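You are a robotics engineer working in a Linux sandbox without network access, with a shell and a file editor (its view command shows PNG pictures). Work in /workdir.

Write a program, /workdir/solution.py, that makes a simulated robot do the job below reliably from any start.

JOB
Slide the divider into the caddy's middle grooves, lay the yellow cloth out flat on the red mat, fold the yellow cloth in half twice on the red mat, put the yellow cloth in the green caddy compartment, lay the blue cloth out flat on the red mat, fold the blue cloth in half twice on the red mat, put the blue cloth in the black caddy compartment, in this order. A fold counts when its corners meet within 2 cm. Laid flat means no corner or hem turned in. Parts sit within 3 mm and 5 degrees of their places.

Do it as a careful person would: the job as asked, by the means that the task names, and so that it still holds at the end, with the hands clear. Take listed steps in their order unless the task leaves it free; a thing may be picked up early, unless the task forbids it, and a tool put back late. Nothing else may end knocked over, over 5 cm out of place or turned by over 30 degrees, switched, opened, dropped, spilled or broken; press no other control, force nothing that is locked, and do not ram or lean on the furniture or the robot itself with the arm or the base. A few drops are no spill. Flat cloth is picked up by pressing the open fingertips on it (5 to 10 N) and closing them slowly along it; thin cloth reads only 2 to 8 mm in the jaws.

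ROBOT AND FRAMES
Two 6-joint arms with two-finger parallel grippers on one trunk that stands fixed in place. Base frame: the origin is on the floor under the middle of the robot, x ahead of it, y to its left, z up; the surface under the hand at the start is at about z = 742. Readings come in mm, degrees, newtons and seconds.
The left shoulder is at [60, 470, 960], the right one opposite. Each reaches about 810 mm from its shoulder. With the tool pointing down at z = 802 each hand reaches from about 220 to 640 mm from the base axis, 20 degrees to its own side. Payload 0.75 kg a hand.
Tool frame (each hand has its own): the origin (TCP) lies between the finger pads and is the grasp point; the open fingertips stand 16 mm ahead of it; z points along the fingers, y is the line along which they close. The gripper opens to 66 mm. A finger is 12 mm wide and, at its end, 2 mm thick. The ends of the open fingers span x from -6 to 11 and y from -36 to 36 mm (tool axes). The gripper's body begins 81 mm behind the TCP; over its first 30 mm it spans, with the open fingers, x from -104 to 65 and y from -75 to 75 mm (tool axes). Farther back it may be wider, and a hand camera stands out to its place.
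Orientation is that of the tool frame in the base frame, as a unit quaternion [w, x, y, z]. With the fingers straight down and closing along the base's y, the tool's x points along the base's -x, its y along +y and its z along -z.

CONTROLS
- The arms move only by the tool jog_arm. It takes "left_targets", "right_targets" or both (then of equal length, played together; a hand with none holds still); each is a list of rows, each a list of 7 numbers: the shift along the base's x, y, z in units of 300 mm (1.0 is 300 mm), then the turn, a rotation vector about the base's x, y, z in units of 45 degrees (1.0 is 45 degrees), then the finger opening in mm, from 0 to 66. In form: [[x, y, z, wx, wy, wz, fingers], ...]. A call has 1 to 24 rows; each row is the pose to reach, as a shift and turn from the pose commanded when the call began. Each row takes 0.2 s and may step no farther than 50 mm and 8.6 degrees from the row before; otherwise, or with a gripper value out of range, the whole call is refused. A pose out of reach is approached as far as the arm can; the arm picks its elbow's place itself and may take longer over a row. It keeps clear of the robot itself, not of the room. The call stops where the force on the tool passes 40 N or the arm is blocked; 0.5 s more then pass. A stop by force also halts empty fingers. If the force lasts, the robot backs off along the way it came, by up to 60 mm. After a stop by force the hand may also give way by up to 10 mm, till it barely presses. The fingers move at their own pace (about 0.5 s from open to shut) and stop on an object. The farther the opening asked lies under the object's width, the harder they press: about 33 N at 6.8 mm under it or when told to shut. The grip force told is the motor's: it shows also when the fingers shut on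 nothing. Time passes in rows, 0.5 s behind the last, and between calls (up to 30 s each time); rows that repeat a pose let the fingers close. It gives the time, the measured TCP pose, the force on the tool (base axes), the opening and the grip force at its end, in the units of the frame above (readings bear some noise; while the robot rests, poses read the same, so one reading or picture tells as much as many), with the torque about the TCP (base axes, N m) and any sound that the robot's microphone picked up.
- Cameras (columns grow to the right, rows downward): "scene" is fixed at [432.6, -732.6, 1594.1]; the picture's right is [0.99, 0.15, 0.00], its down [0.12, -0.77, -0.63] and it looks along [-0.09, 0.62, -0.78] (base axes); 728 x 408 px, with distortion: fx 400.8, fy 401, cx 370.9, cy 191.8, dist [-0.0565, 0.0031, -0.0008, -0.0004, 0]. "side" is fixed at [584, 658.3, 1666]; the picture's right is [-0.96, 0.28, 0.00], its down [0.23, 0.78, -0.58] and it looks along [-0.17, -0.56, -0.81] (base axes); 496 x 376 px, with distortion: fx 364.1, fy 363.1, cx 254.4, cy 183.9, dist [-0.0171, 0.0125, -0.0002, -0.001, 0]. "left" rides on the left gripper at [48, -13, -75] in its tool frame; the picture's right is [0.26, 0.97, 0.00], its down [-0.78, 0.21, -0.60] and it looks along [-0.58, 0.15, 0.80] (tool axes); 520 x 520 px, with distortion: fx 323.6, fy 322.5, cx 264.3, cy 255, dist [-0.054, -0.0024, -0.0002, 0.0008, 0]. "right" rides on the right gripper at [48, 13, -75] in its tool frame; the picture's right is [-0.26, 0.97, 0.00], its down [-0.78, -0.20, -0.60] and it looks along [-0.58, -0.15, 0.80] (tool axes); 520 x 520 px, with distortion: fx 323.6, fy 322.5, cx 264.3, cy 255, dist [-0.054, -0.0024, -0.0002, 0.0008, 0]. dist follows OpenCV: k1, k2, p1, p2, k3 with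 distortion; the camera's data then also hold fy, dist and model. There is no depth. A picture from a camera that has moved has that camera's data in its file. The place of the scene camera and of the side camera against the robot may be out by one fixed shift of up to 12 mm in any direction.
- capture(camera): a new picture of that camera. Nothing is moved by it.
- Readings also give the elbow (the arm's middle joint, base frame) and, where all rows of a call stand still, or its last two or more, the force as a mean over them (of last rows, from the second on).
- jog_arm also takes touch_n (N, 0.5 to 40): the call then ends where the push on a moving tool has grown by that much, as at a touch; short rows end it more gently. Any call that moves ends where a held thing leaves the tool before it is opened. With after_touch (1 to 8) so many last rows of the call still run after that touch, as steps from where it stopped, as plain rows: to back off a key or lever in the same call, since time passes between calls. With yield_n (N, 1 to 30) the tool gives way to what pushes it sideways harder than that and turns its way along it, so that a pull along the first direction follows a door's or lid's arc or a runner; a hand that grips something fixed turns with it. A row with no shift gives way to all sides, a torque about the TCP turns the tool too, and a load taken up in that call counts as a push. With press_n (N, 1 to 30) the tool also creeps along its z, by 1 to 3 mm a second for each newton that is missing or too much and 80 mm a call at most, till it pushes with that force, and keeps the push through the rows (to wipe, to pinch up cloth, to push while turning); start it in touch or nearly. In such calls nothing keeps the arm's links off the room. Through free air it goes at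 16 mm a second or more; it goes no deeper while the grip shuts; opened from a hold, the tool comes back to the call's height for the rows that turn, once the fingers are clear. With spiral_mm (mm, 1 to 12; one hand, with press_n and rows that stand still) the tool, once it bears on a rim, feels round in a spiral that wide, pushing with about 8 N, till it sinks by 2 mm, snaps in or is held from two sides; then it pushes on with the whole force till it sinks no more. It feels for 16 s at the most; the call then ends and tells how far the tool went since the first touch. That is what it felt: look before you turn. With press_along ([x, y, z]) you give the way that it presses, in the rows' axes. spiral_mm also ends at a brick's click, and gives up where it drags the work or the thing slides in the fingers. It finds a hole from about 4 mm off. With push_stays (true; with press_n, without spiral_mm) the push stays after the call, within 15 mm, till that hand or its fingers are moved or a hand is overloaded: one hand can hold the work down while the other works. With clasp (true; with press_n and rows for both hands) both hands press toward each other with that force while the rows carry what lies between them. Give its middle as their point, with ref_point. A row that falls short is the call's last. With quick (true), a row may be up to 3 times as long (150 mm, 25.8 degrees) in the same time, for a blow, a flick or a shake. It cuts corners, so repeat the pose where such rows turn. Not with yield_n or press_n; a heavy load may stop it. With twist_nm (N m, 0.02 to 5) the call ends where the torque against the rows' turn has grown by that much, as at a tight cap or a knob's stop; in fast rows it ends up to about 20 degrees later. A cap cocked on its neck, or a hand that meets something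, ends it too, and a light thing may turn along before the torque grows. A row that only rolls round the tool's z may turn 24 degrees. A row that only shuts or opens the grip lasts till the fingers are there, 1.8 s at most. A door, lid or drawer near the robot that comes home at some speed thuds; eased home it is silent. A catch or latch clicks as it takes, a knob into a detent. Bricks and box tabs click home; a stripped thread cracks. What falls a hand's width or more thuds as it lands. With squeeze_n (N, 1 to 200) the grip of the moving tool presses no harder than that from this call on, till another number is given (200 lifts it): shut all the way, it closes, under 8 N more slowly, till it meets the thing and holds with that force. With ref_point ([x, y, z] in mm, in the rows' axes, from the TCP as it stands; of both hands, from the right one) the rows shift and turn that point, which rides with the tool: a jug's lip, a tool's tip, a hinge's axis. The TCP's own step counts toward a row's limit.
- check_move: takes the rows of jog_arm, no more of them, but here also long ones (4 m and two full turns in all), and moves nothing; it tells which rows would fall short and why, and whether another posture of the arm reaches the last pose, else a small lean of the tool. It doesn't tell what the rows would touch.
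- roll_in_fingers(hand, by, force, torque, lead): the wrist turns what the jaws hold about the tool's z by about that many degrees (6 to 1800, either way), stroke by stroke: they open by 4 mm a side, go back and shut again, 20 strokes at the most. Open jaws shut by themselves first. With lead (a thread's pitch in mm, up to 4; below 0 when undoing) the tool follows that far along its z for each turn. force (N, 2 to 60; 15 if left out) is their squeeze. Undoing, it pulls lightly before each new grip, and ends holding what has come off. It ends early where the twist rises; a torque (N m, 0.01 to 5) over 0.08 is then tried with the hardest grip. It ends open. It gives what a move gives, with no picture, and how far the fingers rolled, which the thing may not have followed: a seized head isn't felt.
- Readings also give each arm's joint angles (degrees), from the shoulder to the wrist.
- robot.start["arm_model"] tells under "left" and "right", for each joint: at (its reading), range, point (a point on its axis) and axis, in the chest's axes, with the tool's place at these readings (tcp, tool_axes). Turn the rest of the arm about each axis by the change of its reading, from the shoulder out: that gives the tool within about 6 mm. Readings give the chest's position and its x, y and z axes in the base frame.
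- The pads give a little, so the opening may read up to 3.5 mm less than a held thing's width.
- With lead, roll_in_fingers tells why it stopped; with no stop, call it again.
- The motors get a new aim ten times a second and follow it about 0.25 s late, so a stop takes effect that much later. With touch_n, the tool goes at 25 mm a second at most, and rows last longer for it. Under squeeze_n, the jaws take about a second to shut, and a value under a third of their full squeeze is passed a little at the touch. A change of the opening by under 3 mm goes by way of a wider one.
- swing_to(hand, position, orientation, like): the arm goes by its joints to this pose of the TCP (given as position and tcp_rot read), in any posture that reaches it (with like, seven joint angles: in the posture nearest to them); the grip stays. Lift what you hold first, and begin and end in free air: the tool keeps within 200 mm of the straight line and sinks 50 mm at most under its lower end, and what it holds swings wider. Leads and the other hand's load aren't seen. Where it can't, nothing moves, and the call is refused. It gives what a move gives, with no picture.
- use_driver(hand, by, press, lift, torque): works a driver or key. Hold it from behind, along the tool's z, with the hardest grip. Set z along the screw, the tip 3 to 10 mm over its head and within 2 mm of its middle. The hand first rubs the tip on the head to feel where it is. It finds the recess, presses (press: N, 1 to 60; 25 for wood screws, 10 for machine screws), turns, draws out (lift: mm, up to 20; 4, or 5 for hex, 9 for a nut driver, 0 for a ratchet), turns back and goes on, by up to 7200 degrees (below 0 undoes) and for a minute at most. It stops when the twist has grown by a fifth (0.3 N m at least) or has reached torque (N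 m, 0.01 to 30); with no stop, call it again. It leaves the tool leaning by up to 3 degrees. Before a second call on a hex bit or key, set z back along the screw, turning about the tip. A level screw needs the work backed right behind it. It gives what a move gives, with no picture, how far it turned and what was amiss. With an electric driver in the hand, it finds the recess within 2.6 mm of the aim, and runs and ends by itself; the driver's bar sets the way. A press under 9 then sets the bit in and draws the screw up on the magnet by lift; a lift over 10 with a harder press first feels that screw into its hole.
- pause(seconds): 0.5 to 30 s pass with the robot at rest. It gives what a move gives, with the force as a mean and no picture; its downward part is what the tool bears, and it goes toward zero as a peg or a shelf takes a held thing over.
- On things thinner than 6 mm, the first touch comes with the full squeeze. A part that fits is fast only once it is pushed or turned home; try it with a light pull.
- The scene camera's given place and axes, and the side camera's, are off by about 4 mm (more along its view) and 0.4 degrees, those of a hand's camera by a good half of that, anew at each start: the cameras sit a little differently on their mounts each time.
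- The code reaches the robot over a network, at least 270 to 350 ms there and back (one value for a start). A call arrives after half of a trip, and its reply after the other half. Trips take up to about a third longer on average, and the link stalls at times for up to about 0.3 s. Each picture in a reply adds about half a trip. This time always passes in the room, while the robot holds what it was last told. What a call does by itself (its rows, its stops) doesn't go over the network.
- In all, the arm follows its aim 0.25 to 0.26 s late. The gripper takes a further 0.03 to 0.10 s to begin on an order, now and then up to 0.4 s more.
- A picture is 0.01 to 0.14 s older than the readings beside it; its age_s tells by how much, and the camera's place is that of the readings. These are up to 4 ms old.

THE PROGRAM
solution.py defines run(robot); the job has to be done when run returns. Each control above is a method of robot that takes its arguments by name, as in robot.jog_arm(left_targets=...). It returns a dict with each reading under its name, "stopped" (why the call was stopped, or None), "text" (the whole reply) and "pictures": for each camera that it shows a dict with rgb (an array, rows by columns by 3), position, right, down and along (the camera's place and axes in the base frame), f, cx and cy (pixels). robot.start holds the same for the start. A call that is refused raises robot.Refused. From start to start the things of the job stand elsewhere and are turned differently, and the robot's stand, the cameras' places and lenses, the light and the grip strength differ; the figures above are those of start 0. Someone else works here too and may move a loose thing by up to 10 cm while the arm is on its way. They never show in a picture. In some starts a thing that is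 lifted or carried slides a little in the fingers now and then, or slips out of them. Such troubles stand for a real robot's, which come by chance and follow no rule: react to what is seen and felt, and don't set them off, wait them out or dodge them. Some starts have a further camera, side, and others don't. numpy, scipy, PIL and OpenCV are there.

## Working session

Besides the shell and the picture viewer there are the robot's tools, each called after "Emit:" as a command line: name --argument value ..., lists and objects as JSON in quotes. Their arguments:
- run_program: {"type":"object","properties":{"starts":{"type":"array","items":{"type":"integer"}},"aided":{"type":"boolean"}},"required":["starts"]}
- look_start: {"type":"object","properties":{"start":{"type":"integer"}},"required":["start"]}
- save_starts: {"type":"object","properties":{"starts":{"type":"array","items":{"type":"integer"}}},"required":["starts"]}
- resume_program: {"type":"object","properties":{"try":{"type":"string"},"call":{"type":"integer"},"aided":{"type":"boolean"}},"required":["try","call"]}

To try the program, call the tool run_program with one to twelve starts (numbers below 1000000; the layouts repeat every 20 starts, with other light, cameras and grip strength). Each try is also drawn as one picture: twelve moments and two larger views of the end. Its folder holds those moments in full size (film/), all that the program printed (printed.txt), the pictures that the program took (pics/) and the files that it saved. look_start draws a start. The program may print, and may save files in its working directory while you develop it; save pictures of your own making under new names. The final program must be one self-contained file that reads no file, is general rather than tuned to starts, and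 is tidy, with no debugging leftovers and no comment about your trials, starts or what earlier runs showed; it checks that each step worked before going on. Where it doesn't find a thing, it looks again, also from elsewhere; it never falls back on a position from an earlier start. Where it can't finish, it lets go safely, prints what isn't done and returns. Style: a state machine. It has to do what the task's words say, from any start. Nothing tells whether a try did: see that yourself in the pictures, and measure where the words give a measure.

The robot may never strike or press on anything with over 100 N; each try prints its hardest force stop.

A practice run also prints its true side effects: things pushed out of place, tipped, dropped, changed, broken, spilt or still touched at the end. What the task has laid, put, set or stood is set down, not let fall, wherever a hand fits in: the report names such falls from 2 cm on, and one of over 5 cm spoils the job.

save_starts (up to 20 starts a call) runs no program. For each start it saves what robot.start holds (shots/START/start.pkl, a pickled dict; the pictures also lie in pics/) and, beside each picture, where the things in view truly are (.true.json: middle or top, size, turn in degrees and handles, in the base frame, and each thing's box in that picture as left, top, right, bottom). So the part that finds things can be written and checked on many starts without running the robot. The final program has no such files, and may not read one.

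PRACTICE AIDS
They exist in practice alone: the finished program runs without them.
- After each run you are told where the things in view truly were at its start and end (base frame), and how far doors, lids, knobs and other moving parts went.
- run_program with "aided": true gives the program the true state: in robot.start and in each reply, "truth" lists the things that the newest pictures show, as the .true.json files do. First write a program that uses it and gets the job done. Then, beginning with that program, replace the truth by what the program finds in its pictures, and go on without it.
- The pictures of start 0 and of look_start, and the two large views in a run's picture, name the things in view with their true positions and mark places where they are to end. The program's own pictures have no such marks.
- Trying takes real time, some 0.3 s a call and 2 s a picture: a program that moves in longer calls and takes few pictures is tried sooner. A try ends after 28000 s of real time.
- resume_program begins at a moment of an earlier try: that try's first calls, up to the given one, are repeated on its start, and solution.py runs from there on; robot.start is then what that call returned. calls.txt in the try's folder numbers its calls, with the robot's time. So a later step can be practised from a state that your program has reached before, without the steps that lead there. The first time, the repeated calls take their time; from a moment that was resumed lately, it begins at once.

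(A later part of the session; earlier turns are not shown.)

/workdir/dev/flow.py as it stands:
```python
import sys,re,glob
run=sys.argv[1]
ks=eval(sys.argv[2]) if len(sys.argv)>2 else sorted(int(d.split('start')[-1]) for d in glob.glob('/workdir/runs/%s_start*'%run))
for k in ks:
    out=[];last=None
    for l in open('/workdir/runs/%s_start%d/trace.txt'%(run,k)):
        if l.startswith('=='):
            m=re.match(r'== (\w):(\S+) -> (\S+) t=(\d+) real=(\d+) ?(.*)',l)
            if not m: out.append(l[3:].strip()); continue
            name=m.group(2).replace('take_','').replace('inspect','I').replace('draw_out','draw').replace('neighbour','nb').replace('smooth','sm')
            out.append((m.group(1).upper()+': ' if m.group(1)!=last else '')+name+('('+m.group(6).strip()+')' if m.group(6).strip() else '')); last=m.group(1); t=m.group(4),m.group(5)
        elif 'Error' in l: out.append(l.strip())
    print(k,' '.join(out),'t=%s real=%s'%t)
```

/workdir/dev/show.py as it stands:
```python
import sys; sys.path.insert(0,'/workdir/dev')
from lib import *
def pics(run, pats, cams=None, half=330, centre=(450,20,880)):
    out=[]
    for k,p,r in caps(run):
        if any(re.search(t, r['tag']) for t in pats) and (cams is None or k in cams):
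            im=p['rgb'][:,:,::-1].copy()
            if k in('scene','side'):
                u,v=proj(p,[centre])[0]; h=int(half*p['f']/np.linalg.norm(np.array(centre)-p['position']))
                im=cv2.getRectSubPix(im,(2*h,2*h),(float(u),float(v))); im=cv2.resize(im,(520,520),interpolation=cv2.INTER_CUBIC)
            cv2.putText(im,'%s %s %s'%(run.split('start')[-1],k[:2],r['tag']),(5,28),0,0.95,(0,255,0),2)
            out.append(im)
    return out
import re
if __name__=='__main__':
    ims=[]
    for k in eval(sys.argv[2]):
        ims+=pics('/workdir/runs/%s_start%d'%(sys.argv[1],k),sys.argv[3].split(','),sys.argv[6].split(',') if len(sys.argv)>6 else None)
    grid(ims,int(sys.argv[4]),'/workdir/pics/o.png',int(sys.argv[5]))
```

Emit:
run_program --starts '[143,144,145,146,147,148,149,150,151,152,153,154]' --aided true

```text
start 143: the program ran to its end; ended at 689 s after 313 calls; force stops 0; side effects: none; picture: runs/023_start143/film.png
truly, at the start (base frame, mm): divider middle [308.0, -247.0, 770.0], turned -6.0 degrees; yellow cloth middle [319.0, 320.0, 761.0]; red mat top [400.0, 0.0, 742.0], turned -90.0 degrees; green caddy compartment top [297.0, -405.0, 747.0], turned -90.0 degrees; blue cloth middle [538.0, 335.0, 757.0]; black caddy compartment top [513.0, -405.0, 747.0], turned -90.0 degrees; slotted rest middle [308.0, -247.0, 749.0], turned -6.0 degrees; wooden caddy middle [405.0, -405.0, 761.0], turned -90.0 degrees
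truly, at the end (base frame, mm): divider middle [405.0, -406.0, 771.0], turned 90.0 degrees; yellow cloth middle [319.0, 319.0, 761.0]; red mat top [400.0, 0.0, 742.0], turned -90.0 degrees; green caddy compartment top [296.0, -406.0, 747.0], turned -90.0 degrees; blue cloth middle [380.0, -8.0, 745.0]; black caddy compartment top [512.0, -406.0, 747.0], turned -90.0 degrees; wooden caddy middle [404.0, -406.0, 761.0], turned -90.0 degrees; slotted rest middle [307.0, -247.0, 749.0], turned -5.0 degrees; battery tea light middle [270.0, -660.0, 758.0], turned -90.0 degrees; toadstool roof middle [440.0, -715.0, 768.0], turned -90.0 degrees
Not done: laying out, folding and stowing the blue cloth; laying out, folding and stowing the yellow cloth

start 144: the program ran to its end; ended at 691 s after 315 calls; force stops 0; side effects: none; picture: runs/023_start144/film.png
truly, at the start (base frame, mm): divider middle [459.0, -195.0, 770.0], turned 5.0 degrees; yellow cloth middle [369.0, 370.0, 761.0]; red mat top [450.0, 50.0, 742.0], turned -90.0 degrees; green caddy compartment top [347.0, -355.0, 747.0], turned -90.0 degrees; blue cloth middle [588.0, 385.0, 757.0]; black caddy compartment top [563.0, -355.0, 747.0], turned -90.0 degrees; slotted rest middle [459.0, -195.0, 749.0], turned 5.0 degrees
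truly, at the end (base frame, mm): divider middle [457.0, -359.0, 771.0], turned 90.0 degrees; yellow cloth middle [513.0, -47.0, 754.0]; red mat top [450.0, 50.0, 742.0], turned -90.0 degrees; green caddy compartment top [348.0, -359.0, 747.0], turned -90.0 degrees; blue cloth middle [588.0, 385.0, 757.0]; black caddy compartment top [564.0, -360.0, 747.0], turned -90.0 degrees; wooden caddy middle [456.0, -360.0, 761.0], turned -90.0 degrees; slotted rest middle [460.0, -198.0, 749.0], turned 4.0 degrees; battery tea light middle [320.0, -610.0, 758.0], turned -90.0 degrees; toadstool roof middle [490.0, -665.0, 768.0], turned -90.0 degrees; house wall middle [320.0, -705.0, 771.0], turned -90.0 degrees
Not done: laying out, folding and stowing the yellow cloth; laying out, folding and stowing the blue cloth

start 145: the program ran to its end; ended at 692 s after 321 calls; force stops 0; side effects: none; picture: runs/023_start145/film.png
truly, at the start (base frame, mm): divider middle [311.0, -255.0, 770.0], turned 1.0 degrees; yellow cloth middle [319.0, 320.0, 761.0]; red mat top [400.0, 0.0, 742.0], turned -90.0 degrees; green caddy compartment top [297.0, -405.0, 747.0], turned -90.0 degrees; blue cloth middle [538.0, 335.0, 757.0]; black caddy compartment top [513.0, -405.0, 747.0], turned -90.0 degrees; slotted rest middle [311.0, -255.0, 749.0], turned 1.0 degrees
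truly, at the end (base frame, mm): divider middle [406.0, -408.0, 771.0], turned 90.0 degrees; yellow cloth middle [420.0, -9.0, 744.0]; red mat top [400.0, 0.0, 742.0], turned -90.0 degrees; green caddy compartment top [297.0, -408.0, 747.0], turned -90.0 degrees; blue cloth middle [538.0, 335.0, 757.0]; black caddy compartment top [513.0, -409.0, 747.0], turned -90.0 degrees; wooden caddy middle [405.0, -408.0, 761.0], turned -90.0 degrees; slotted rest middle [311.0, -258.0, 749.0], turned 1.0 degrees; battery tea light middle [270.0, -660.0, 758.0], turned -90.0 degrees; toadstool roof middle [440.0, -715.0, 768.0], turned -90.0 degrees
Not done: laying out, folding and stowing the yellow cloth; laying out, folding and stowing the blue cloth

start 146: the program ran to its end; ended at 707 s after 315 calls; force stops 0; side effects: none; picture: runs/023_start146/film.png
truly, at the start (base frame, mm): divider middle [385.0, -253.0, 770.0], turned 9.0 degrees; yellow cloth middle [319.0, 320.0, 761.0]; red mat top [400.0, 0.0, 742.0], turned -90.0 degrees; green caddy compartment top [297.0, -405.0, 747.0], turned -90.0 degrees; blue cloth middle [538.0, 335.0, 757.0]; black caddy compartment top [513.0, -405.0, 747.0], turned -90.0 degrees; slotted rest middle [385.0, -253.0, 749.0], turned 9.0 degrees
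truly, at the end (base frame, mm): divider middle [405.0, -406.0, 771.0], turned 90.0 degrees; yellow cloth middle [521.0, -59.0, 756.0]; red mat top [400.0, 0.0, 742.0], turned -90.0 degrees; green caddy compartment top [297.0, -405.0, 747.0], turned -90.0 degrees; blue cloth middle [538.0, 335.0, 757.0]; black caddy compartment top [513.0, -405.0, 747.0], turned -90.0 degrees; wooden caddy middle [405.0, -405.0, 761.0], turned -90.0 degrees; slotted rest middle [384.0, -253.0, 749.0], turned 9.0 degrees; battery tea light middle [270.0, -660.0, 758.0], turned -90.0 degrees
Not done: laying out, folding and stowing the yellow cloth; laying out, folding and stowing the blue cloth

start 147: the program ran to its end; ended at 694 s after 302 calls; force stops 0; side effects: none; picture: runs/023_start147/film.png
truly, at the start (base frame, mm): divider middle [372.0, -252.0, 770.0], turned -2.0 degrees; yellow cloth middle [319.0, 320.0, 761.0]; red mat top [400.0, 0.0, 742.0], turned -90.0 degrees; green caddy compartment top [297.0, -405.0, 747.0], turned -90.0 degrees; blue cloth middle [538.0, 335.0, 757.0]; black caddy compartment top [513.0, -405.0, 747.0], turned -90.0 degrees; slotted rest middle [372.0, -252.0, 749.0], turned -2.0 degrees; wooden caddy middle [405.0, -405.0, 761.0], turned -90.0 degrees
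truly, at the end (base frame, mm): divider middle [409.0, -410.0, 771.0], turned 90.0 degrees; yellow cloth middle [488.0, 50.0, 745.0]; red mat top [400.0, 0.0, 742.0], turned -90.0 degrees; green caddy compartment top [300.0, -410.0, 747.0], turned -90.0 degrees; blue cloth middle [538.0, 335.0, 757.0]; black caddy compartment top [516.0, -410.0, 747.0], turned -90.0 degrees; wooden caddy middle [408.0, -410.0, 761.0], turned -90.0 degrees; slotted rest middle [370.0, -256.0, 749.0], turned -2.0 degrees; battery tea light middle [270.0, -660.0, 758.0], turned -90.0 degrees
Not done: laying out, folding and stowing the yellow cloth; laying out, folding and stowing the blue cloth

start 148: the program ran to its end; ended at 702 s after 298 calls; force stops 0; side effects: none; picture: runs/023_start148/film.png
truly, at the start (base frame, mm): divider middle [326.0, -246.0, 770.0], turned -8.0 degrees; yellow cloth middle [319.0, 320.0, 761.0]; red mat top [400.0, 0.0, 742.0], turned -90.0 degrees; green caddy compartment top [297.0, -405.0, 747.0], turned -90.0 degrees; blue cloth middle [538.0, 335.0, 757.0]; black caddy compartment top [513.0, -405.0, 747.0], turned -90.0 degrees; slotted rest middle [326.0, -246.0, 749.0], turned -8.0 degrees; wooden caddy middle [405.0, -405.0, 761.0], turned -90.0 degrees
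truly, at the end (base frame, mm): divider middle [406.0, -407.0, 771.0], turned 90.0 degrees; yellow cloth middle [557.0, 116.0, 756.0]; red mat top [400.0, 0.0, 742.0], turned -90.0 degrees; green caddy compartment top [297.0, -407.0, 747.0], turned -90.0 degrees; blue cloth middle [538.0, 335.0, 757.0]; black caddy compartment top [513.0, -407.0, 747.0], turned -90.0 degrees; wooden caddy middle [405.0, -407.0, 761.0], turned -90.0 degrees; slotted rest middle [325.0, -248.0, 749.0], turned -8.0 degrees; battery tea light middle [270.0, -660.0, 758.0], turned -90.0 degrees
Not done: laying out, folding and stowing the yellow cloth; laying out, folding and stowing the blue cloth

start 149: the program ran to its end; ended at 693 s after 308 calls; force stops 1, the hardest at 40 N; side effects: none; picture: runs/023_start149/film.png
truly, at the start (base frame, mm): divider middle [356.0, -261.0, 770.0], turned 1.0 degrees; yellow cloth middle [319.0, 320.0, 761.0]; red mat top [400.0, 0.0, 742.0], turned -90.0 degrees; green caddy compartment top [297.0, -405.0, 747.0], turned -90.0 degrees; blue cloth middle [538.0, 335.0, 757.0]; black caddy compartment top [513.0, -405.0, 747.0], turned -90.0 degrees; slotted rest middle [356.0, -261.0, 749.0], turned 1.0 degrees
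truly, at the end (base frame, mm): divider middle [408.0, -411.0, 771.0], turned 90.0 degrees; yellow cloth middle [485.0, -4.0, 744.0]; red mat top [400.0, 0.0, 742.0], turned -90.0 degrees; green caddy compartment top [300.0, -412.0, 747.0], turned -90.0 degrees; blue cloth middle [538.0, 335.0, 757.0]; black caddy compartment top [516.0, -411.0, 747.0], turned -90.0 degrees; wooden caddy middle [408.0, -411.0, 761.0], turned -90.0 degrees; slotted rest middle [356.0, -264.0, 749.0], turned 1.0 degrees; battery tea light middle [270.0, -660.0, 758.0], turned -90.0 degrees
Not done: laying out, folding and stowing the yellow cloth; laying out, folding and stowing the blue cloth

start 150: the program ran to its end; ended at 773 s after 370 calls; force stops 0; side effects: none; picture: runs/023_start150/film.png
truly, at the start (base frame, mm): divider middle [356.0, -254.0, 770.0], turned -8.0 degrees; yellow cloth middle [319.0, 320.0, 761.0]; red mat top [400.0, 0.0, 742.0], turned -90.0 degrees; green caddy compartment top [297.0, -405.0, 747.0], turned -90.0 degrees; blue cloth middle [538.0, 335.0, 757.0]; black caddy compartment top [513.0, -405.0, 747.0], turned -90.0 degrees; slotted rest middle [356.0, -254.0, 749.0], turned -8.0 degrees
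truly, at the end (base frame, mm): divider middle [404.0, -405.0, 771.0], turned 90.0 degrees; yellow cloth middle [320.0, 319.0, 761.0]; red mat top [400.0, 0.0, 742.0], turned -90.0 degrees; green caddy compartment top [296.0, -405.0, 747.0], turned -90.0 degrees; blue cloth middle [506.0, -413.0, 751.0]; black caddy compartment top [512.0, -406.0, 747.0], turned -90.0 degrees; wooden caddy middle [404.0, -406.0, 761.0], turned -90.0 degrees; slotted rest middle [356.0, -255.0, 749.0], turned -8.0 degrees; battery tea light middle [270.0, -660.0, 758.0], turned -90.0 degrees; toadstool roof middle [440.0, -715.0, 768.0], turned -90.0 degrees
Not done: laying out, folding and stowing the yellow cloth

start 151: the program ran to its end; ended at 696 s after 325 calls; force stops 0; side effects: none; picture: runs/023_start151/film.png
truly, at the start (base frame, mm): divider middle [333.0, -190.0, 770.0], turned 1.0 degrees; yellow cloth middle [369.0, 370.0, 761.0]; red mat top [450.0, 50.0, 742.0], turned -90.0 degrees; green caddy compartment top [347.0, -355.0, 747.0], turned -90.0 degrees; blue cloth middle [588.0, 385.0, 757.0]; black caddy compartment top [563.0, -355.0, 747.0], turned -90.0 degrees; slotted rest middle [333.0, -190.0, 749.0], turned 1.0 degrees; wooden caddy middle [455.0, -355.0, 761.0], turned -90.0 degrees
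truly, at the end (base frame, mm): divider middle [454.0, -356.0, 771.0], turned 90.0 degrees; yellow cloth middle [369.0, 369.0, 761.0]; red mat top [450.0, 50.0, 742.0], turned -90.0 degrees; green caddy compartment top [346.0, -356.0, 747.0], turned -90.0 degrees; blue cloth middle [478.0, 42.0, 743.0]; black caddy compartment top [562.0, -357.0, 747.0], turned -90.0 degrees; wooden caddy middle [454.0, -357.0, 761.0], turned -90.0 degrees; slotted rest middle [332.0, -193.0, 749.0], turned 1.0 degrees; battery tea light middle [320.0, -610.0, 758.0], turned -90.0 degrees; toadstool roof middle [490.0, -665.0, 768.0], turned -90.0 degrees; house wall middle [320.0, -705.0, 771.0], turned -90.0 degrees
Not done: laying out, folding and stowing the blue cloth; laying out, folding and stowing the yellow cloth

start 152: the program ran to its end; ended at 695 s after 308 calls; force stops 0; side effects: none; picture: runs/023_start152/film.png
truly, at the start (base frame, mm): divider middle [296.0, -251.0, 770.0], turned 8.0 degrees; yellow cloth middle [319.0, 320.0, 761.0]; red mat top [400.0, 0.0, 742.0], turned -90.0 degrees; green caddy compartment top [297.0, -405.0, 747.0], turned -90.0 degrees; blue cloth middle [538.0, 335.0, 757.0]; black caddy compartment top [513.0, -405.0, 747.0], turned -90.0 degrees; slotted rest middle [296.0, -251.0, 749.0], turned 8.0 degrees; wooden caddy middle [405.0, -405.0, 761.0], turned -90.0 degrees
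truly, at the end (base frame, mm): divider middle [406.0, -405.0, 771.0], turned 90.0 degrees; yellow cloth middle [319.0, 319.0, 761.0]; red mat top [400.0, 0.0, 742.0], turned -90.0 degrees; green caddy compartment top [298.0, -405.0, 747.0], turned -90.0 degrees; blue cloth middle [502.0, -57.0, 753.0]; black caddy compartment top [514.0, -405.0, 747.0], turned -90.0 degrees; wooden caddy middle [406.0, -405.0, 761.0], turned -90.0 degrees; slotted rest middle [295.0, -252.0, 749.0], turned 8.0 degrees; battery tea light middle [270.0, -660.0, 758.0], turned -90.0 degrees
Not done: laying out, folding and stowing the blue cloth; laying out, folding and stowing the yellow cloth

start 153: the program ran to its end; ended at 704 s after 323 calls; force stops 0; side effects: none; picture: runs/023_start153/film.png
truly, at the start (base frame, mm): divider middle [336.0, -243.0, 770.0], turned 5.0 degrees; yellow cloth middle [369.0, 320.0, 761.0]; red mat top [450.0, 0.0, 742.0], turned -90.0 degrees; green caddy compartment top [347.0, -405.0, 747.0], turned -90.0 degrees; blue cloth middle [588.0, 335.0, 757.0]; black caddy compartment top [563.0, -405.0, 747.0], turned -90.0 degrees; slotted rest middle [336.0, -243.0, 749.0], turned 5.0 degrees
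truly, at the end (base frame, mm): divider middle [454.0, -404.0, 771.0], turned 90.0 degrees; yellow cloth middle [369.0, 319.0, 761.0]; red mat top [450.0, 0.0, 742.0], turned -90.0 degrees; green caddy compartment top [345.0, -405.0, 747.0], turned -90.0 degrees; blue cloth middle [494.0, -90.0, 750.0]; black caddy compartment top [561.0, -405.0, 747.0], turned -90.0 degrees; wooden caddy middle [453.0, -405.0, 761.0], turned -90.0 degrees; slotted rest middle [335.0, -246.0, 749.0], turned 5.0 degrees; battery tea light middle [320.0, -660.0, 758.0], turned -90.0 degrees; toadstool roof middle [490.0, -715.0, 768.0], turned -90.0 degrees; house wall middle [320.0, -755.0, 771.0], turned -90.0 degrees
Not done: laying out, folding and stowing the blue cloth; laying out, folding and stowing the yellow cloth

start 154: the program ran to its end; ended at 702 s after 337 calls; force stops 0; side effects: none; picture: runs/023_start154/film.png
truly, at the start (base frame, mm): divider middle [423.0, -242.0, 770.0], turned -3.0 degrees; yellow cloth middle [319.0, 320.0, 761.0]; red mat top [400.0, 0.0, 742.0], turned -90.0 degrees; green caddy compartment top [297.0, -405.0, 747.0], turned -90.0 degrees; blue cloth middle [538.0, 335.0, 757.0]; black caddy compartment top [513.0, -405.0, 747.0], turned -90.0 degrees; slotted rest middle [423.0, -242.0, 749.0], turned -3.0 degrees
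truly, at the end (base frame, mm): divider middle [403.0, -404.0, 771.0], turned 90.0 degrees; yellow cloth middle [472.0, 52.0, 755.0]; red mat top [400.0, 0.0, 742.0], turned -90.0 degrees; green caddy compartment top [295.0, -404.0, 747.0], turned -90.0 degrees; blue cloth middle [519.0, -371.0, 766.0]; black caddy compartment top [511.0, -405.0, 747.0], turned -90.0 degrees; wooden caddy middle [403.0, -405.0, 761.0], turned -90.0 degrees; slotted rest middle [423.0, -241.0, 749.0], turned -3.0 degrees; battery tea light middle [270.0, -660.0, 758.0], turned -90.0 degrees; toadstool roof middle [440.0, -715.0, 768.0], turned -90.0 degrees
Not done: laying out, folding and stowing the yellow cloth
```

```bash
cd /workdir && python3 dev/flow.py 023 | sed 's/np.float64//g'
```

```text
143 D: find_mat1 find1 grasp1 carry1 insert1 check1 check1 B: I1(28k [174 154 113 194] m28 r30) any1(([73.0, 249.0], 0.6)) draw1 tail1((2.1, -0.0, 337)) nb1 I2(76k [296 264 291 255] m8 r10) sm1 I3(78k [292 275 297 259] m12 r8) unroll1 I4(87k [295 295 299 297] m5 r4 l20@2) fold_once1((20, 8)) check_once1(45.2k [137 293 158 299] b[ 5  7  7 13] [[139.0, 153.0], [152.0, 151.0]]) bare_hem1 hem1(((0.09), 1.8)) fold_twice1 check_twice1(26.4k [186 127 234  68] b[18  6 47  9]) peel1((8.0, 179)) draw2 tail2(None) comb1 tail3(None) draw3 tail4(None) comb2 tail5(None) draw4 tail6((1.1, 1.3, 189)) comb3 tail7((3.1, 1.3, 199)) I5(22k [114 174 106 202] m12 r22) any2(([60.0, 87.0], 1.1)) draw5 tail8((2.1, 1.1, 248)) comb4 tail9((1.9, -0.1, 265)) draw6 tail10((2.0, 0.7, 326)) nb2 I6(70k [282 254 265 263] m16 r14) sm2 CLOCK I7 t=683 real=2743
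144 D: find_mat1 find1 grasp1 carry1 insert1 reseat1 carry2 insert2 reseat2 carry3 insert3 check1 check1 Y: I1(25k [161 179 170 146] m51 r25) any1(([-97.0, 219.0], 0.5)) draw1 tail1((1.7, 0.9, 313)) nb1 I2(37k [187 365 180 114] m16 r36) any2(([-83.0, 135.0], 3.3)) I3(37k [187 366 182 114] m16 r36) any3(([156.0, -161.0], 2.8)) draw2 tail2((5.1, 1.4, 291)) comb1 tail3((5.6, 1.6, 299)) draw3 tail4((0.9, 0.2, 298)) nb2 I4(65k [249 334 233 213] m42 r43) sm1 I5(58k [244 205 205 292] m31 r39) sm2 I6(57k [273 197 174 304] m52 r39) sm3 I7(52k [243 223 195 241] m19 r28) sm4 I8(52k [245 215 196 246] m22 r34) any4(([-191.0, -76.0], 3.0)) draw4 tail5((2.7, 1.6, 181)) comb2 tail6((2.0, 1.7, 181)) draw5 tail7((1.4, 0.4, 234)) comb3 tail8((2.5, 1.3, 264)) draw6 tail9((1.6, 2.7, 237)) comb4 tail10((1.7, 2.6, 237)) CLOCK I9 t=683 real=2639
145 D: find_mat1 find1 grasp1 carry1 insert1 check1 check1 Y: I1(24k [157 179 172 141] m52 r25) any1(([-98.0, 220.0], 0.9)) draw1 tail1((1.4, 1.0, 311)) nb1 I2(34k [209  76 295 239] m30 r70) any2(([-9.0, 144.0], 0.7)) draw2 tail2((1.2, 0.7, 235)) comb1 tail3((5.0, 1.9, 265)) draw3 tail4((1.3, 0.8, 332)) nb2 I3(66k [267 289 252 204] m48 r33) sm1 I4(71k [271 263 298 244] m17 r13) unroll1 I5(86k [292 294 298 296] m12 r8 l137@1) pull1 I6(87k [297 295 295 297] m12 r8 l107@2) free_corner1((2, 'along')) I7(84k [302 281 282 301] m13 r10 l185@2) pull2 I8(86k [300 293 287 299] m12 r9 l134@2) unroll2 I9(86k [297 295 293 295] m11 r7 l79@2) pull3 I10(87k [300 297 292 297] m11 r8 l98@2) sm2 I11(76k [297 256 292 262] m14 r14) unroll3 I12(87k [299 296 297 296] m13 r9 l135@2) free_corner2((2, 'along')) I13(82k [304 278 274 301] m14 r11) pull4 I14(86k [299 291 291 297] m13 r10 l171@2) free_corner3((2, 'along')) I15(84k [302 288 280 300] m17 r12 l354@2) pull5 I16(86k [302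 295 287 297] m16 r11 l281@2) unroll4 I17(86k [300 299 289 293] m13 r9 l146@2) free_corner4((2, 'along')) I18(83k [303 277 278 302] m12 r9 l191@2) pull6 I19(85k [300 284 286 298] m14 r10 l182@2) CLOCK sm3 t=683 real=2285
146 D: find_mat1 find1 grasp1 carry1 insert1 check1 check1 Y: I1(24k [243 154 107 162] m33 r29) any1(([-98.0, 218.0], 1.3)) draw1 tail1((1.6, 0.8, 323)) nb1 I2(78k [313 283 266 264] m17 r18) sm1 I3(77k [301 263 292 258] m3 r13) unroll1 I4(88k [299 296 295 299] m7 r5 l51@0) fold_once1((20, 8)) check_once1(43.8k [141 293 139 301] b[3 7 5 4] [[141.0, 133.0], [153.0, 134.0]]) bare_hem1 hem1(((0.42), 1.7)) check_once2(42.0k [113 283 132 296] b[ 3 32  4 21] [[114.0, 130.0], [123.0, 148.0]]) bare_hem2 hem2(((0.59), 1.3)) check_once3(41.7k [108 281 134 295] b[ 4 34  4 24] [[107.0, 133.0], [119.0, 148.0]]) bare_hem3 hem3(((0.04), 1.5)) fold_twice1 check_twice1(26.7k [202 135 171  99] b[19 31 19 24]) peel1(None) draw2 tail2((1.3, 0.2, 239)) comb1 tail3((2.6, 1.0, 261)) draw3 tail4((1.4, 0.3, 237)) comb2 tail5((2.3, 0.1, 292)) nb2 draw4 tail6((3.0, 1.0, 278)) comb3 tail7((3.9, 0.3, 327)) draw5 CLOCK tail8 t=697 real=2771
147 D: find_mat1 find1 grasp1 carry1 insert1 check1 check1 Y: I1(24k [161 174 168 144] m50 r24) any1(([-97.0, 219.0], 1.0)) draw1 tail1((1.7, 1.2, 308)) nb1 I2(36k [237  59 306 241] m33 r65) any2(([2.0, 180.0], 1.3)) draw2 tail2((0.5, 0.4, 354)) nb2 I3(69k [295 236 253 268] m15 r24) sm1 I4(73k [281 251 297 262] m8 r7) unroll1 I5(87k [296 293 298 297] m9 r7 l53@1) pull1 I6(87k [298 296 295 297] m8 r6 l39@1) fold_once1((16, 2)) check_once1(44.9k [136 299 146 300] b[4 6 2 9] [[136.0, 145.0], [146.0, 152.0]]) bare_hem1 hem1(((0.0), 1.6)) fold_twice1 check_twice1(22.4k [136 151 127 143] b[ 3  6 13 11]) peel1((0.8, 19)) draw3 tail3((0.9, -0.2, 291)) nb3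 I7(66k [254 274 246 243] m39 r30) sm2 I8(63k [219 265 311 205] m32 r31) unroll2 CLOCK I9 t=687 real=2501
148 D: find_mat1 find1 grasp1 carry1 insert1 check1 check1 Y: I1(25k [161 178 168 145] m49 r24) any1(([-97.0, 219.0], 0.9)) draw1 tail1((2.0, 0.9, 314)) nb1 I2(72k [342 262 207 262] m29 r46) sm1 I3(76k [290 251 296 275] m10 r7) unroll1 I4(88k [297 298 298 296] m4 r3 l4@1) pull1 I5(88k [299 297 297 298] m4 r3 l4@3) fold_once1((12, 2)) check_once1(44.5k [138 297 144 298] b[3 7 3 4] [[136.0, 142.0], [153.0, 129.0]]) bare_hem1 hem1(((0.47), 1.5)) check_once2(43.2k [144 273 132 300] b[16  7  3 15] [[142.0, 131.0], [155.0, 144.0]]) peel1((1.3, 27)) draw2 tail2((1.2, -0.1, 286)) nb2 I6(28k [166 333 161 116] m37 r32) any2(([209.0, 117.0], 1.3)) draw3 tail3(None) comb1 tail4(None) draw4 tail5(None) comb2 tail6((3.3, 1.4, 208)) draw5 tail7((2.5, 1.0, 164)) comb3 tail8((1.2, -0.2, 192)) CLOCK draw6 t=692 real=2776
149 D: find_mat1 find1 grasp1 carry1 insert1 check1 check1 Y: I1(25k [164 171 168 147] m47 r24) any1(([-97.0, 220.0], 1.0)) draw1 tail1((2.2, 0.2, 324)) nb1 I2(72k [297 248 236 286] m21 r24) sm1 I3(74k [290 271 289 248] m11 r10) unroll1 I4(86k [294 294 296 297] m8 r6 l44@1) pull1 I5(87k [296 297 294 296] m7 r5 l31@1) fold_once1((20, 2)) I6(36k [134 245 144 291] m20 r13) any2(([-98.0, -108.0], 1.8)) draw2 tail2((1.1, 1.2, 180)) comb1 tail3((3.6, 1.4, 246)) draw3 tail4((0.9, 0.2, 235)) comb2 tail5((1.6, 0.7, 226)) draw4 I7(26k [129 278  91 243] m18 r22) any3(([7.0, -30.0], 2.1)) draw5 tail6((1.1, 0.1, 175)) comb3 tail7((2.0, 0.6, 197)) draw6 tail8((1.3, 0.7, 285)) comb4 tail9((1.0, -0.2, 339)) nb2 I8(76k [276 244 295 293] m11 r8) sm2 I9(74k [288 274 295 244] m17 r12) unroll2 CLOCK I10 t=686 real=2814
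150 D: find_mat1 find1 grasp1 carry1 insert1 check1 check1 B: I1(28k [179 143 127 195] m24 r28) any1(([73.0, 249.0], 0.6)) draw1 tail1((3.9, 1.5, 334)) comb1 tail2((2.3, 0.6, 322)) nb1 I2(70k [281 225 291 271] m13 r12) sm1 I3(71k [287 233 291 268] m12 r12) unroll1 I4(87k [295 293 299 295] m10 r7 l86@2) pull1 I5(88k [298 298 298 299] m10 r7 l83@2) free_corner1((2, 'along')) I6(83k [305 277 274 306] m13 r12 l271@2) pull2 I7(87k [303 292 286 301] m13 r10 l215@2) unroll2 I8(87k [300 298 289 296] m10 r7 l101@2) free_corner2((2, 'across')) I9(80k [303 271 266 300] m7 r6) pull3 I10(86k [303 293 282 299] m9 r7 l92@2) sm2 I11(78k [298 278 292 259] m11 r7) unroll3 I12(88k [297 296 299 296] m9 r6 l65@2) pull4 I13(88k [295 298 298 296] m10 r7 l77@2) free_corner3((2, 'along')) I14(85k [300 286 285 300] m8 r5 l48@2) pull5 I15(87k [298 295 292 297] m9 r6 l72@2) free_corner4((2, 'along')) I16(85k [302 291 285 297] m15 r10 l274@2) pull6 I17(87k [302 294 290 299] m13 r9 l189@2) free_corner5((2, 'along')) I18(81k [315 267 258 313] m20 r16) pull7 I19(84k [307 275 276 309] m11 r9 l203@3) unroll4 I20(86k [300 294 291 296] m8 r6 l52@2) pull8 I21(89k [302 298 294 300] m11 r7 l97@2) fold_once1((16, 14)) check_once1(43.8k [135 298 146 300] b[3 7 3 3] [[135.0, 147.0], [147.0, 147.0]]) bare_hem1 hem1(((0.0), 1.6)) fold_twice1 check_twice1(21.9k [139 143 134 147] b[5 7 5 7]) stow1 check_stowed1(22.0k [144 145 137 151] b[5 8 3 2]) check_stowed1 CLOCK Y: I1 t=769 real=2390
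151 D: find_mat1 find1 grasp1 carry1 insert1 check1 check1 B: I1(28k [171 140 149 210] m27 r27) any1(([73.0, 249.0], 0.6)) draw1 tail1((2.4, 0.7, 339)) nb1 I2(71k [303 267 269 240] m19 r13) sm1 I3(75k [295 263 294 252] m11 r12) unroll1 I4(87k [294 294 299 295] m10 r7 l70@0) fold_once1((12, 14)) check_once1(42.6k [132 296 141 302] b[ 2  8  3 41] [[131.0, 157.0], [148.0, 144.0]]) bare_hem1 hem1(((0.04), 1.3)) fold_twice1 check_twice1(21.8k [143 144 137 151] b[5 5 5 6]) peel1((4.0, 27)) draw2 tail2((1.8, 0.1, 299)) nb2 I5(74k [294 250 281 272] m14 r9) sm2 I6(75k [288 269 296 250] m10 r7) unroll2 I7(87k [292 297 300 293] m15 r11 l236@0) free_corner1((0, 'along')) I8(83k [274 298 307 282] m17 r14 l348@0) pull1 I9(86k [284 295 300 296] m12 r9 l170@0) unroll3 I10(87k [292 296 301 298] m14 r10 l185@0) free_corner2((0, 'across')) I11(81k [264 301 309 271] m11 r9) pull2 I12(82k [273 296 300 285] m8 r6) sm3 I13(74k [274 276 304 240] m11 r8) unroll4 I14(87k [291 301 303 291] m15 r11 l273@0) pull3 I15(86k [290 302 300 286] m10 r8 l121@0) unroll5 CLOCK I16 t=688 real=2314
152 D: find_mat1 find1 grasp1 carry1 insert1 check1 check1 B: I1(27k [178 140 128 197] m26 r29) any1(([73.0, 249.0], 0.6)) draw1 tail1((2.4, 0.8, 340)) comb1 tail2((1.6, 0.1, 339)) nb1 I2(73k [297 234 280 271] m16 r12) sm1 I3(74k [290 246 292 269] m11 r16) unroll1 I4(87k [296 296 295 299] m10 r7 l63@2) fold_once1((20, 14)) check_once1(43.6k [128 293 145 302] b[ 3 11  4  5] [[136.0, 146.0], [143.0, 145.0]]) bare_hem1 hem1(((0.67), 1.5)) check_once2(42.5k [122 291 145 300] b[ 2 18  2  9] [[126.0, 146.0], [131.0, 149.0]]) bare_hem2 hem2(((0.34), 1.1)) fold_twice1 check_twice1(26.5k [183 117 142 134] b[35  3 20 20]) peel1((3.9, 5)) I5(46k [208 169 201 247] m18 r27) any2(([-36.0, 108.0], 1.2)) draw2 tail3((4.4, 1.5, 276))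 comb2 tail4((5.8, 1.4, 324)) draw3 tail5((6.2, 1.5, 315)) comb3 tail6((6.0, 1.4, 317)) draw4 tail7((6.1, 1.5, 296)) comb4 tail8((6.3, 1.5, 324)) CLOCK I6 t=688 real=2600
153 D: find_mat1 find1 grasp1 carry1 insert1 check1 check1 B: I1(27k [177 142 127 192] m24 r29) any1(([73.0, 250.0], 0.7)) draw1 tail1((4.4, 1.1, 332)) comb1 tail2((3.3, 0.9, 301)) draw2 tail3((2.0, 0.3, 334)) nb1 I2(69k [315 240 251 253] m30 r22) sm1 I3(74k [282 271 301 241] m13 r15) unroll1 I4(87k [293 298 298 295] m11 r8 l94@2) free_corner1((2, 'along')) I5(84k [297 285 285 299] m11 r8 l175@2) pull1 I6(87k [298 295 292 298] m10 r7 l88@2) free_corner2((2, 'along')) I7(83k [301 278 281 302] m11 r9 l191@2) pull2 I8(85k [304 288 280 302] m10 r7 l160@2) unroll2 I9(87k [300 298 287 297] m10 r7 l73@2) pull3 I10(88k [301 299 291 299] m10 r7 l87@2) free_corner3((2, 'along')) I11(84k [302 278 285 304] m9 r8 l131@2) pull4 I12(87k [303 291 288 301] m9 r6 l109@2) fold_once1((16, 8)) check_once1(43.6k [130 297 141 302] b[ 2 11  2  4] [[136.0, 93.0], [145.0, 111.0]]) bare_hem1 hem1(((0.0), 1.5)) fold_twice1 check_twice1(20.7k [126 142 137 150] b[5 9 4 6]) peel1((1.4, 15)) I13(25k [266 142 195  98] m21 r35) any2(([7.0, -49.0], 1.0)) draw3 tail4((4.3, 1.6, 288)) comb2 tail5((1.3, 0.9, 275)) CLOCK draw4 t=691 real=2585
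154 D: find_mat1 find1 grasp1 carry1 insert1 check1 check1 B: I1(28k [171 140 148 210] m27 r27) any1(([73.0, 249.0], 0.6)) draw1 tail1((3.1, 1.4, 344)) comb1 tail2((2.3, 1.0, 336)) draw2 tail3((2.3, 1.0, 341)) nb1 I2(74k [293 255 289 258] m7 r6) sm1 I3(78k [280 277 301 262] m13 r12) unroll1 I4(87k [294 296 298 296] m11 r7 l84@2) free_corner1((2, 'along')) I5(84k [299 284 286 299] m13 r9 l185@2) pull1 I6(87k [298 296 292 298] m11 r8 l94@2) free_corner2((2, 'along')) I7(84k [301 281 280 303] m12 r9 l185@2) pull2 I8(86k [302 294 285 299] m13 r9 l179@2) unroll2 I9(87k [299 297 289 297] m10 r7 l82@2) free_corner3((2, 'along')) I10(85k [302 286 283 301] m12 r9 l186@2) pull3 I11(87k [302 295 288 299] m12 r9 l159@2) fold_once1((12, 8)) check_once1(43.9k [138 294 145 297] b[4 7 3 3] [[137.0, 131.0], [147.0, 149.0]]) bare_hem1 hem1(((0.27), 1.8)) fold_twice1 check_twice1(24.5k [171 125 134 139] b[31  6 11  6]) stow1 check_twice2(20.8k [151 119 121 131] b[27 12 10 19]) stow2 check_stowed1(28.7k [211 104 218 123] b[47  7  8 13]) check_stowed1 Y: I1(25k [160 176 166 144] m46 r25) any1(([-96.0, 217.0], 0.7)) draw1 tail1((1.2, 0.9, 284)) comb1 CLOCK tail2 t=689 real=2363
```

```bash
cd /workdir/dev && rm -f ../pics/o.png && python3 flat.py 023 "range(143,155)" check_once 5 175 120 0.7 right
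```

```text
(no output)
```

View /workdir/pics/o.png

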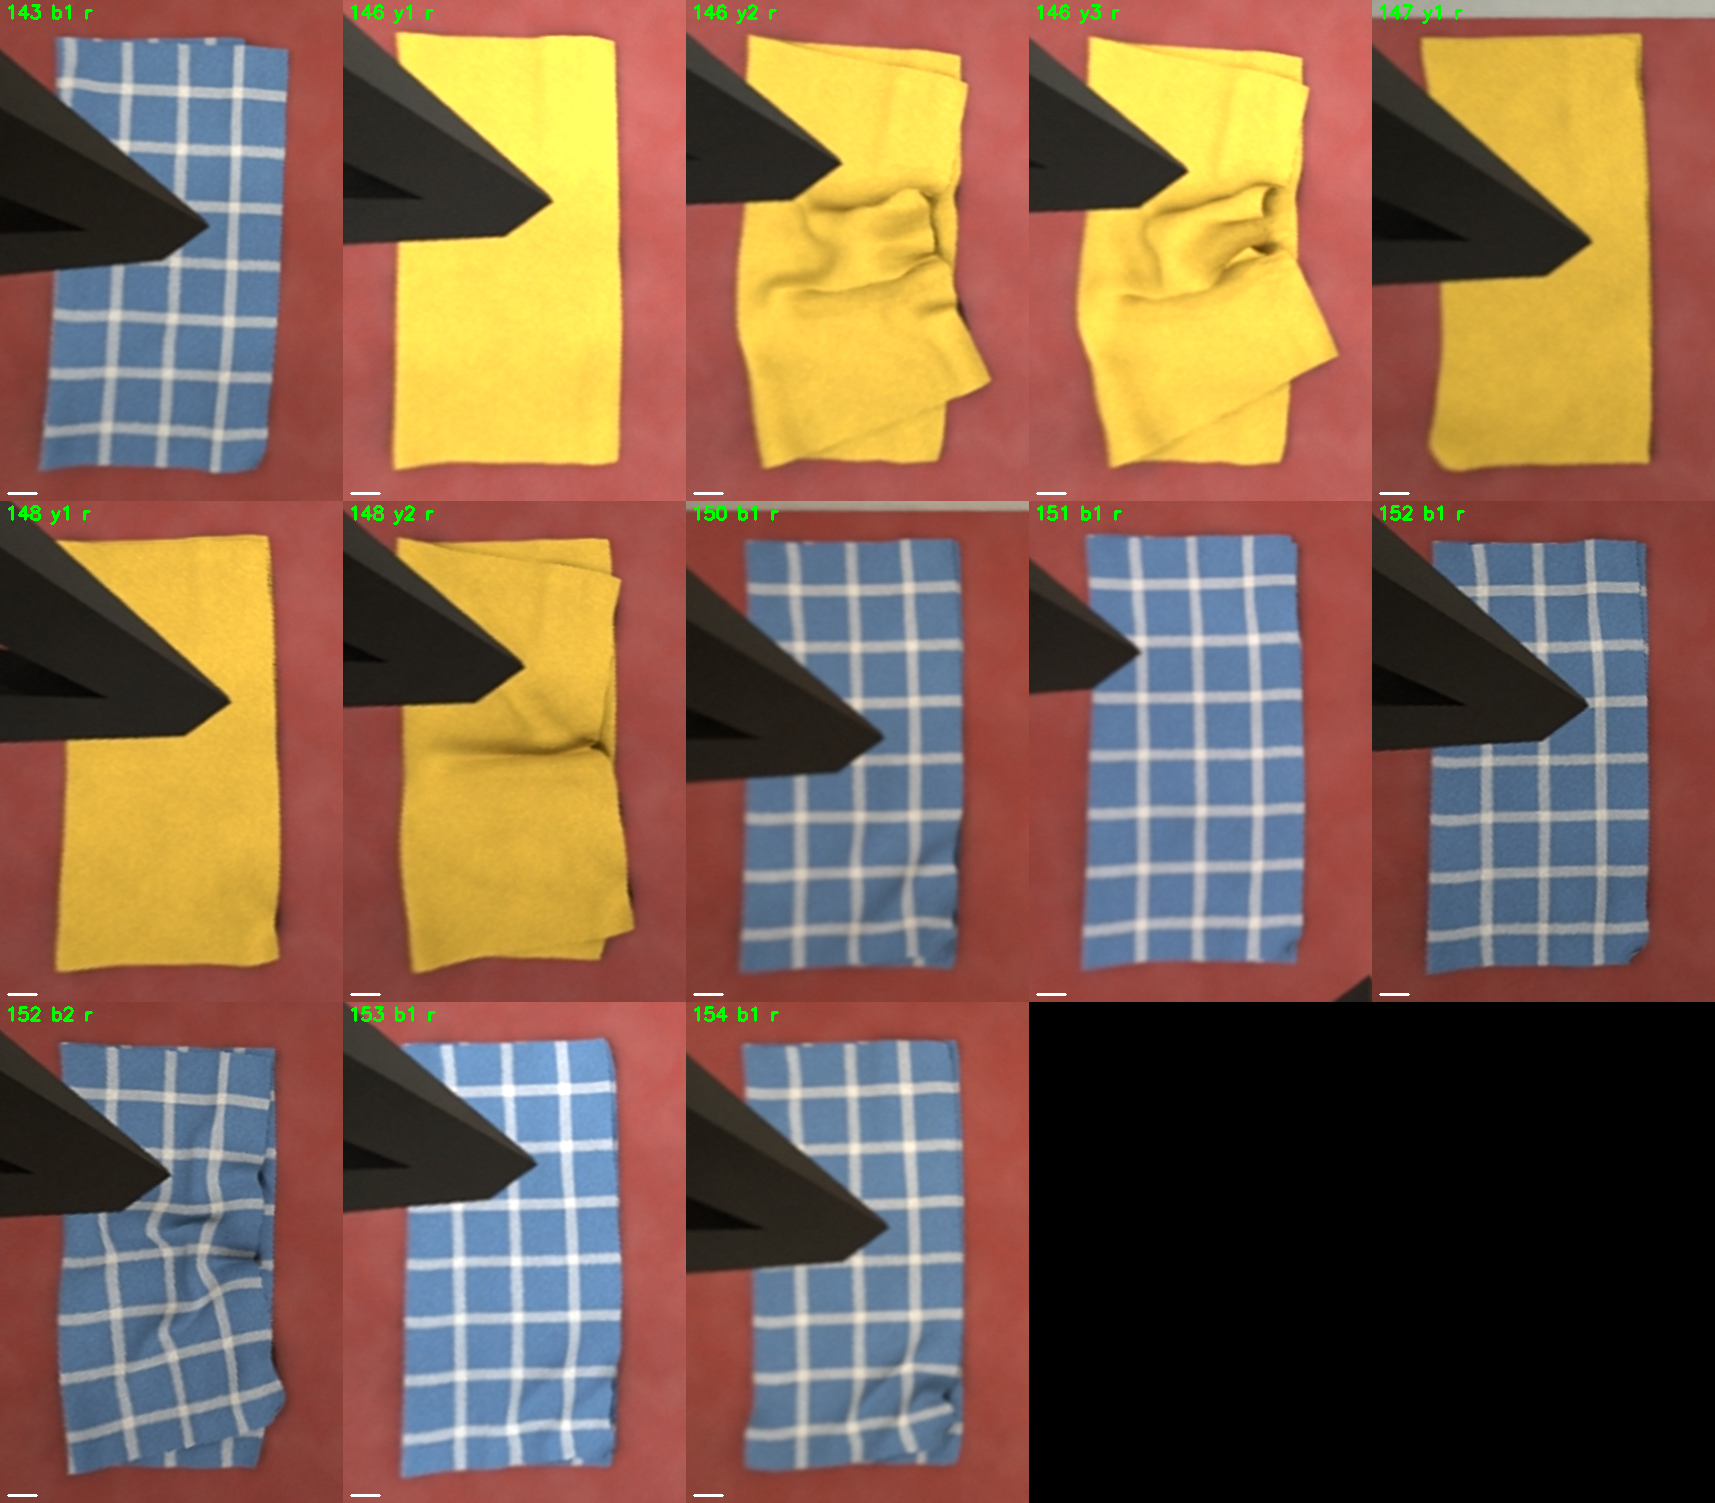

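```bash
cd /workdir/dev && rm -f ../pics/o.png && python3 show.py 023 "[147,150,151,153,143,146,148,152,154]" "take_hem1" 6 300 right; for k in 147 150 151 153 143 146 148 152 154; do grep -E "_hem1 " ../runs/023_start$k/trace.txt | cut -c1-200 | grep -E "sweep|pinch" | awk -v k=$k '{print k, $0}' | sed 's/pinch_surely.pinch.//; s/yaw.*F\[/F[/' | cut -c1-150 | sed -n '3,4p;7,8p'; done
```

```text
147 #197 y:bare_hem1 sweep.touch_down t=431.4 n3   | r tip[439.9 -44.6 743.8] aim[439.3 -44.8 743.4] F[0. 0. 3.] o2.0 g0
147 #198 y:bare_hem1 sweep t=434.0 n9   | r tip[439.6 -30.8 743.3] aim[436.3 -25.8 743.8] F[-7. -9.  6.] o2.0 g0
147 #203 y:take_hem1 pinch.touch_down t=442.4 n3   | r tip[439.1 -56.6 743.9] aim[438.3 -55.8 743.4] F[0. 2. 2.] o48.4 g0
147 #204 y:take_hem1 pinch t=447.6 n14   | r tip[441.9 -55.4 742. ] aim[439.1 -56.6 743.9] F[-2. -2.  9.] o1.6 g33
150 #314 b:bare_hem1 sweep.touch_down t=657.0 n3   | r tip[426.6 -41.5 743.7] aim[428.7 -43.9 743.6] F[-4. -3.  4.] o2.8 g0
150 #315 b:bare_hem1 sweep t=659.6 n9   | r tip[427.1 -26.8 743.4] aim[423.3 -22.9 743.7] F[-8. -9.  7.] o2.5 g0
150 #320 b:take_hem1 pinch.touch_down t=668.2 n3   | r tip[428.4 -58.7 743.2] aim[428.1 -54.  743.6] F[ -8. -10.   7.] o46.9 g0
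150 #321 b:take_hem1 pinch t=673.1 n14   | r tip[431.4 -53.7 742.7] aim[428.4 -58.7 743.2] F[ 2.  2. 10.] o1.6 g23
151 #149 b:bare_hem1 sweep.touch_down t=300.5 n3   | r tip[425.4 -44.3 743.9] aim[424.  -45.1 743.8] F[3. 2. 4.] o2.3 g0
151 #150 b:bare_hem1 sweep t=303.2 n9   | r tip[419.6 -30.2 743.7] aim[421.9 -29.5 743.8] F[-3. -5.  5.] o2.2 g0
151 #155 b:take_hem1 pinch.touch_down t=311.1 n2   | r tip[424.3 -57.8 743.4] aim[425.9 -52.2 743.8] F[-9. -9.  8.] o47.3 g0
151 #156 b:take_hem1 pinch t=316.0 n14   | r tip[429.8 -55.2 743.1] aim[424.3 -57.8 743.4] F[-2. -3.  9.] o1.3 g30
153 #235 b:bare_hem1 sweep.touch_down t=476.3 n3   | r tip[431.  -40.4 744.3] aim[432.  -42.  743.9] F[1. 2. 2.] o3.5 g0
153 #236 b:bare_hem1 sweep t=479.0 n9   | r tip[428.6 -24.9 743.7] aim[427.3 -21.7 744.3] F[ -7. -10.   6.] o2.0 g0
153 #241 b:take_hem1 pinch.touch_down t=487.2 n3   | r tip[434.8 -52.3 743.3] aim[434.6 -47.  743.9] F[-10. -10.   7.] o47.3 g0
153 #242 b:take_hem1 pinch t=492.1 n14   | r tip[438.  -47.6 742.9] aim[434.8 -52.3 743.3] F[ 2.  1. 11.] o1.5 g33
143 #151 b:bare_hem1 sweep.touch_down t=303.8 n3   | r tip[424.7 -53.1 744.8] aim[424.  -53.2 743.7] F[1. 2. 3.] o2.2 g0
143 #152 b:bare_hem1 sweep t=306.4 n9   | r tip[425.1 -35.6 743. ] aim[422.5 -30.4 744.8] F[-3. -6.  5.] o2.1 g0
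143 #157 b:take_hem1 pinch.touch_down t=314.2 n3   | r tip[413.9 -53.3 743.7] aim[415.4 -52.1 743.7] F[ 0. -2.  3.] o47.9 g0
143 #158 b:take_hem1 pinch t=318.7 n14   | r tip[415.3 -50.5 742.5] aim[413.9 -53.3 743.7] F[-5. -8. 10.] o1.8 g19
146 #142 y:bare_hem1 sweep.touch_down t=286.7 n3   | r tip[428.7 -45.3 744.2] aim[429.1 -44.7 743.5] F[1. 2. 2.] o3.2 g0
146 #143 y:bare_hem1 sweep t=289.4 n9   | r tip[429.1 -26.5 742.3] aim[426.  -22.8 744.2] F[ -7. -10.   6.] o3.2 g0
146 #148 y:take_hem1 pinch.touch_down t=297.4 n3   | r tip[427.4 -50.3 742.1] aim[428.5 -46.3 743.5] F[ -7. -10.   6.] o48.0 g0
146 #149 y:take_hem1 pinch t=306.9 n14   | r tip[428.  -45.1 742.1] aim[427.4 -50.3 742.1] F[-5. -6.  9.] o0.1 g14
148 #156 y:bare_hem1 sweep.touch_down t=329.3 n3   | r tip[426.  -33.9 743.8] aim[429.3 -37.5 743.6] F[3. 4. 4.] o2.0 g0
148 #157 y:bare_hem1 sweep t=332.0 n9   | r tip[426.7 -25.1 743.8] aim[422.3 -19.3 743.9] F[-5. -6.  6.] o2.2 g0
148 #162 y:take_hem1 pinch.touch_down t=340.5 n3   | r tip[430.2 -50.  744. ] aim[428.4 -45.8 743.6] F[-3. -5.  5.] o48.0 g0
148 #163 y:take_hem1 pinch t=345.8 n14   | r tip[431.7 -46.5 743.5] aim[430.2 -50.  744. ] F[ 5.  5. 10.] o1.5 g33
152 #165 b:bare_hem1 sweep.touch_down t=334.3 n2   | r tip[431.7 -36.4 744.1] aim[431.8 -37.3 743.8] F[-8. -9.  3.] o2.0 g0
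152 #166 b:bare_hem1 sweep t=337.0 n9   | r tip[432.  -12.4 743.4] aim[427.7 -13.9 744.2] F[-5. -6.  6.] o2.0 g0
152 #171 b:take_hem1 pinch.touch_down t=345.5 n3   | r tip[426.8 -47.2 743.4] aim[428.8 -46.6 743.8] F[-2. -4.  5.] o47.6 g0
152 #172 b:take_hem1 pinch t=350.8 n14   | r tip[427.5 -43.1 743.3] aim[426.8 -47.2 743.4] F[ 2.  2. 10.] o1.5 g19
154 #229 b:bare_hem1 sweep.touch_down t=463.4 n3   | r tip[428.7 -41.9 745.7] aim[430.3 -43.8 743.9] F[1. 2. 2.] o3.4 g0
154 #230 b:bare_hem1 sweep t=466.6 n9   | r tip[428.2 -31.6 743.3] aim[425.3 -27.2 745.7] F[-6. -8.  6.] o2.1 g0
154 #235 b:take_hem1 pinch.touch_down t=474.7 n3   | r tip[428.4 -57.2 743.1] aim[430.2 -53.8 743.9] F[-5. -5.  4.] o47.7 g0
154 #236 b:take_hem1 pinch t=483.9 n14   | r tip[432.  -53.2 743. ] aim[428.4 -57.2 743.1] F[-4. -4.  9.] o0.0 g18
```

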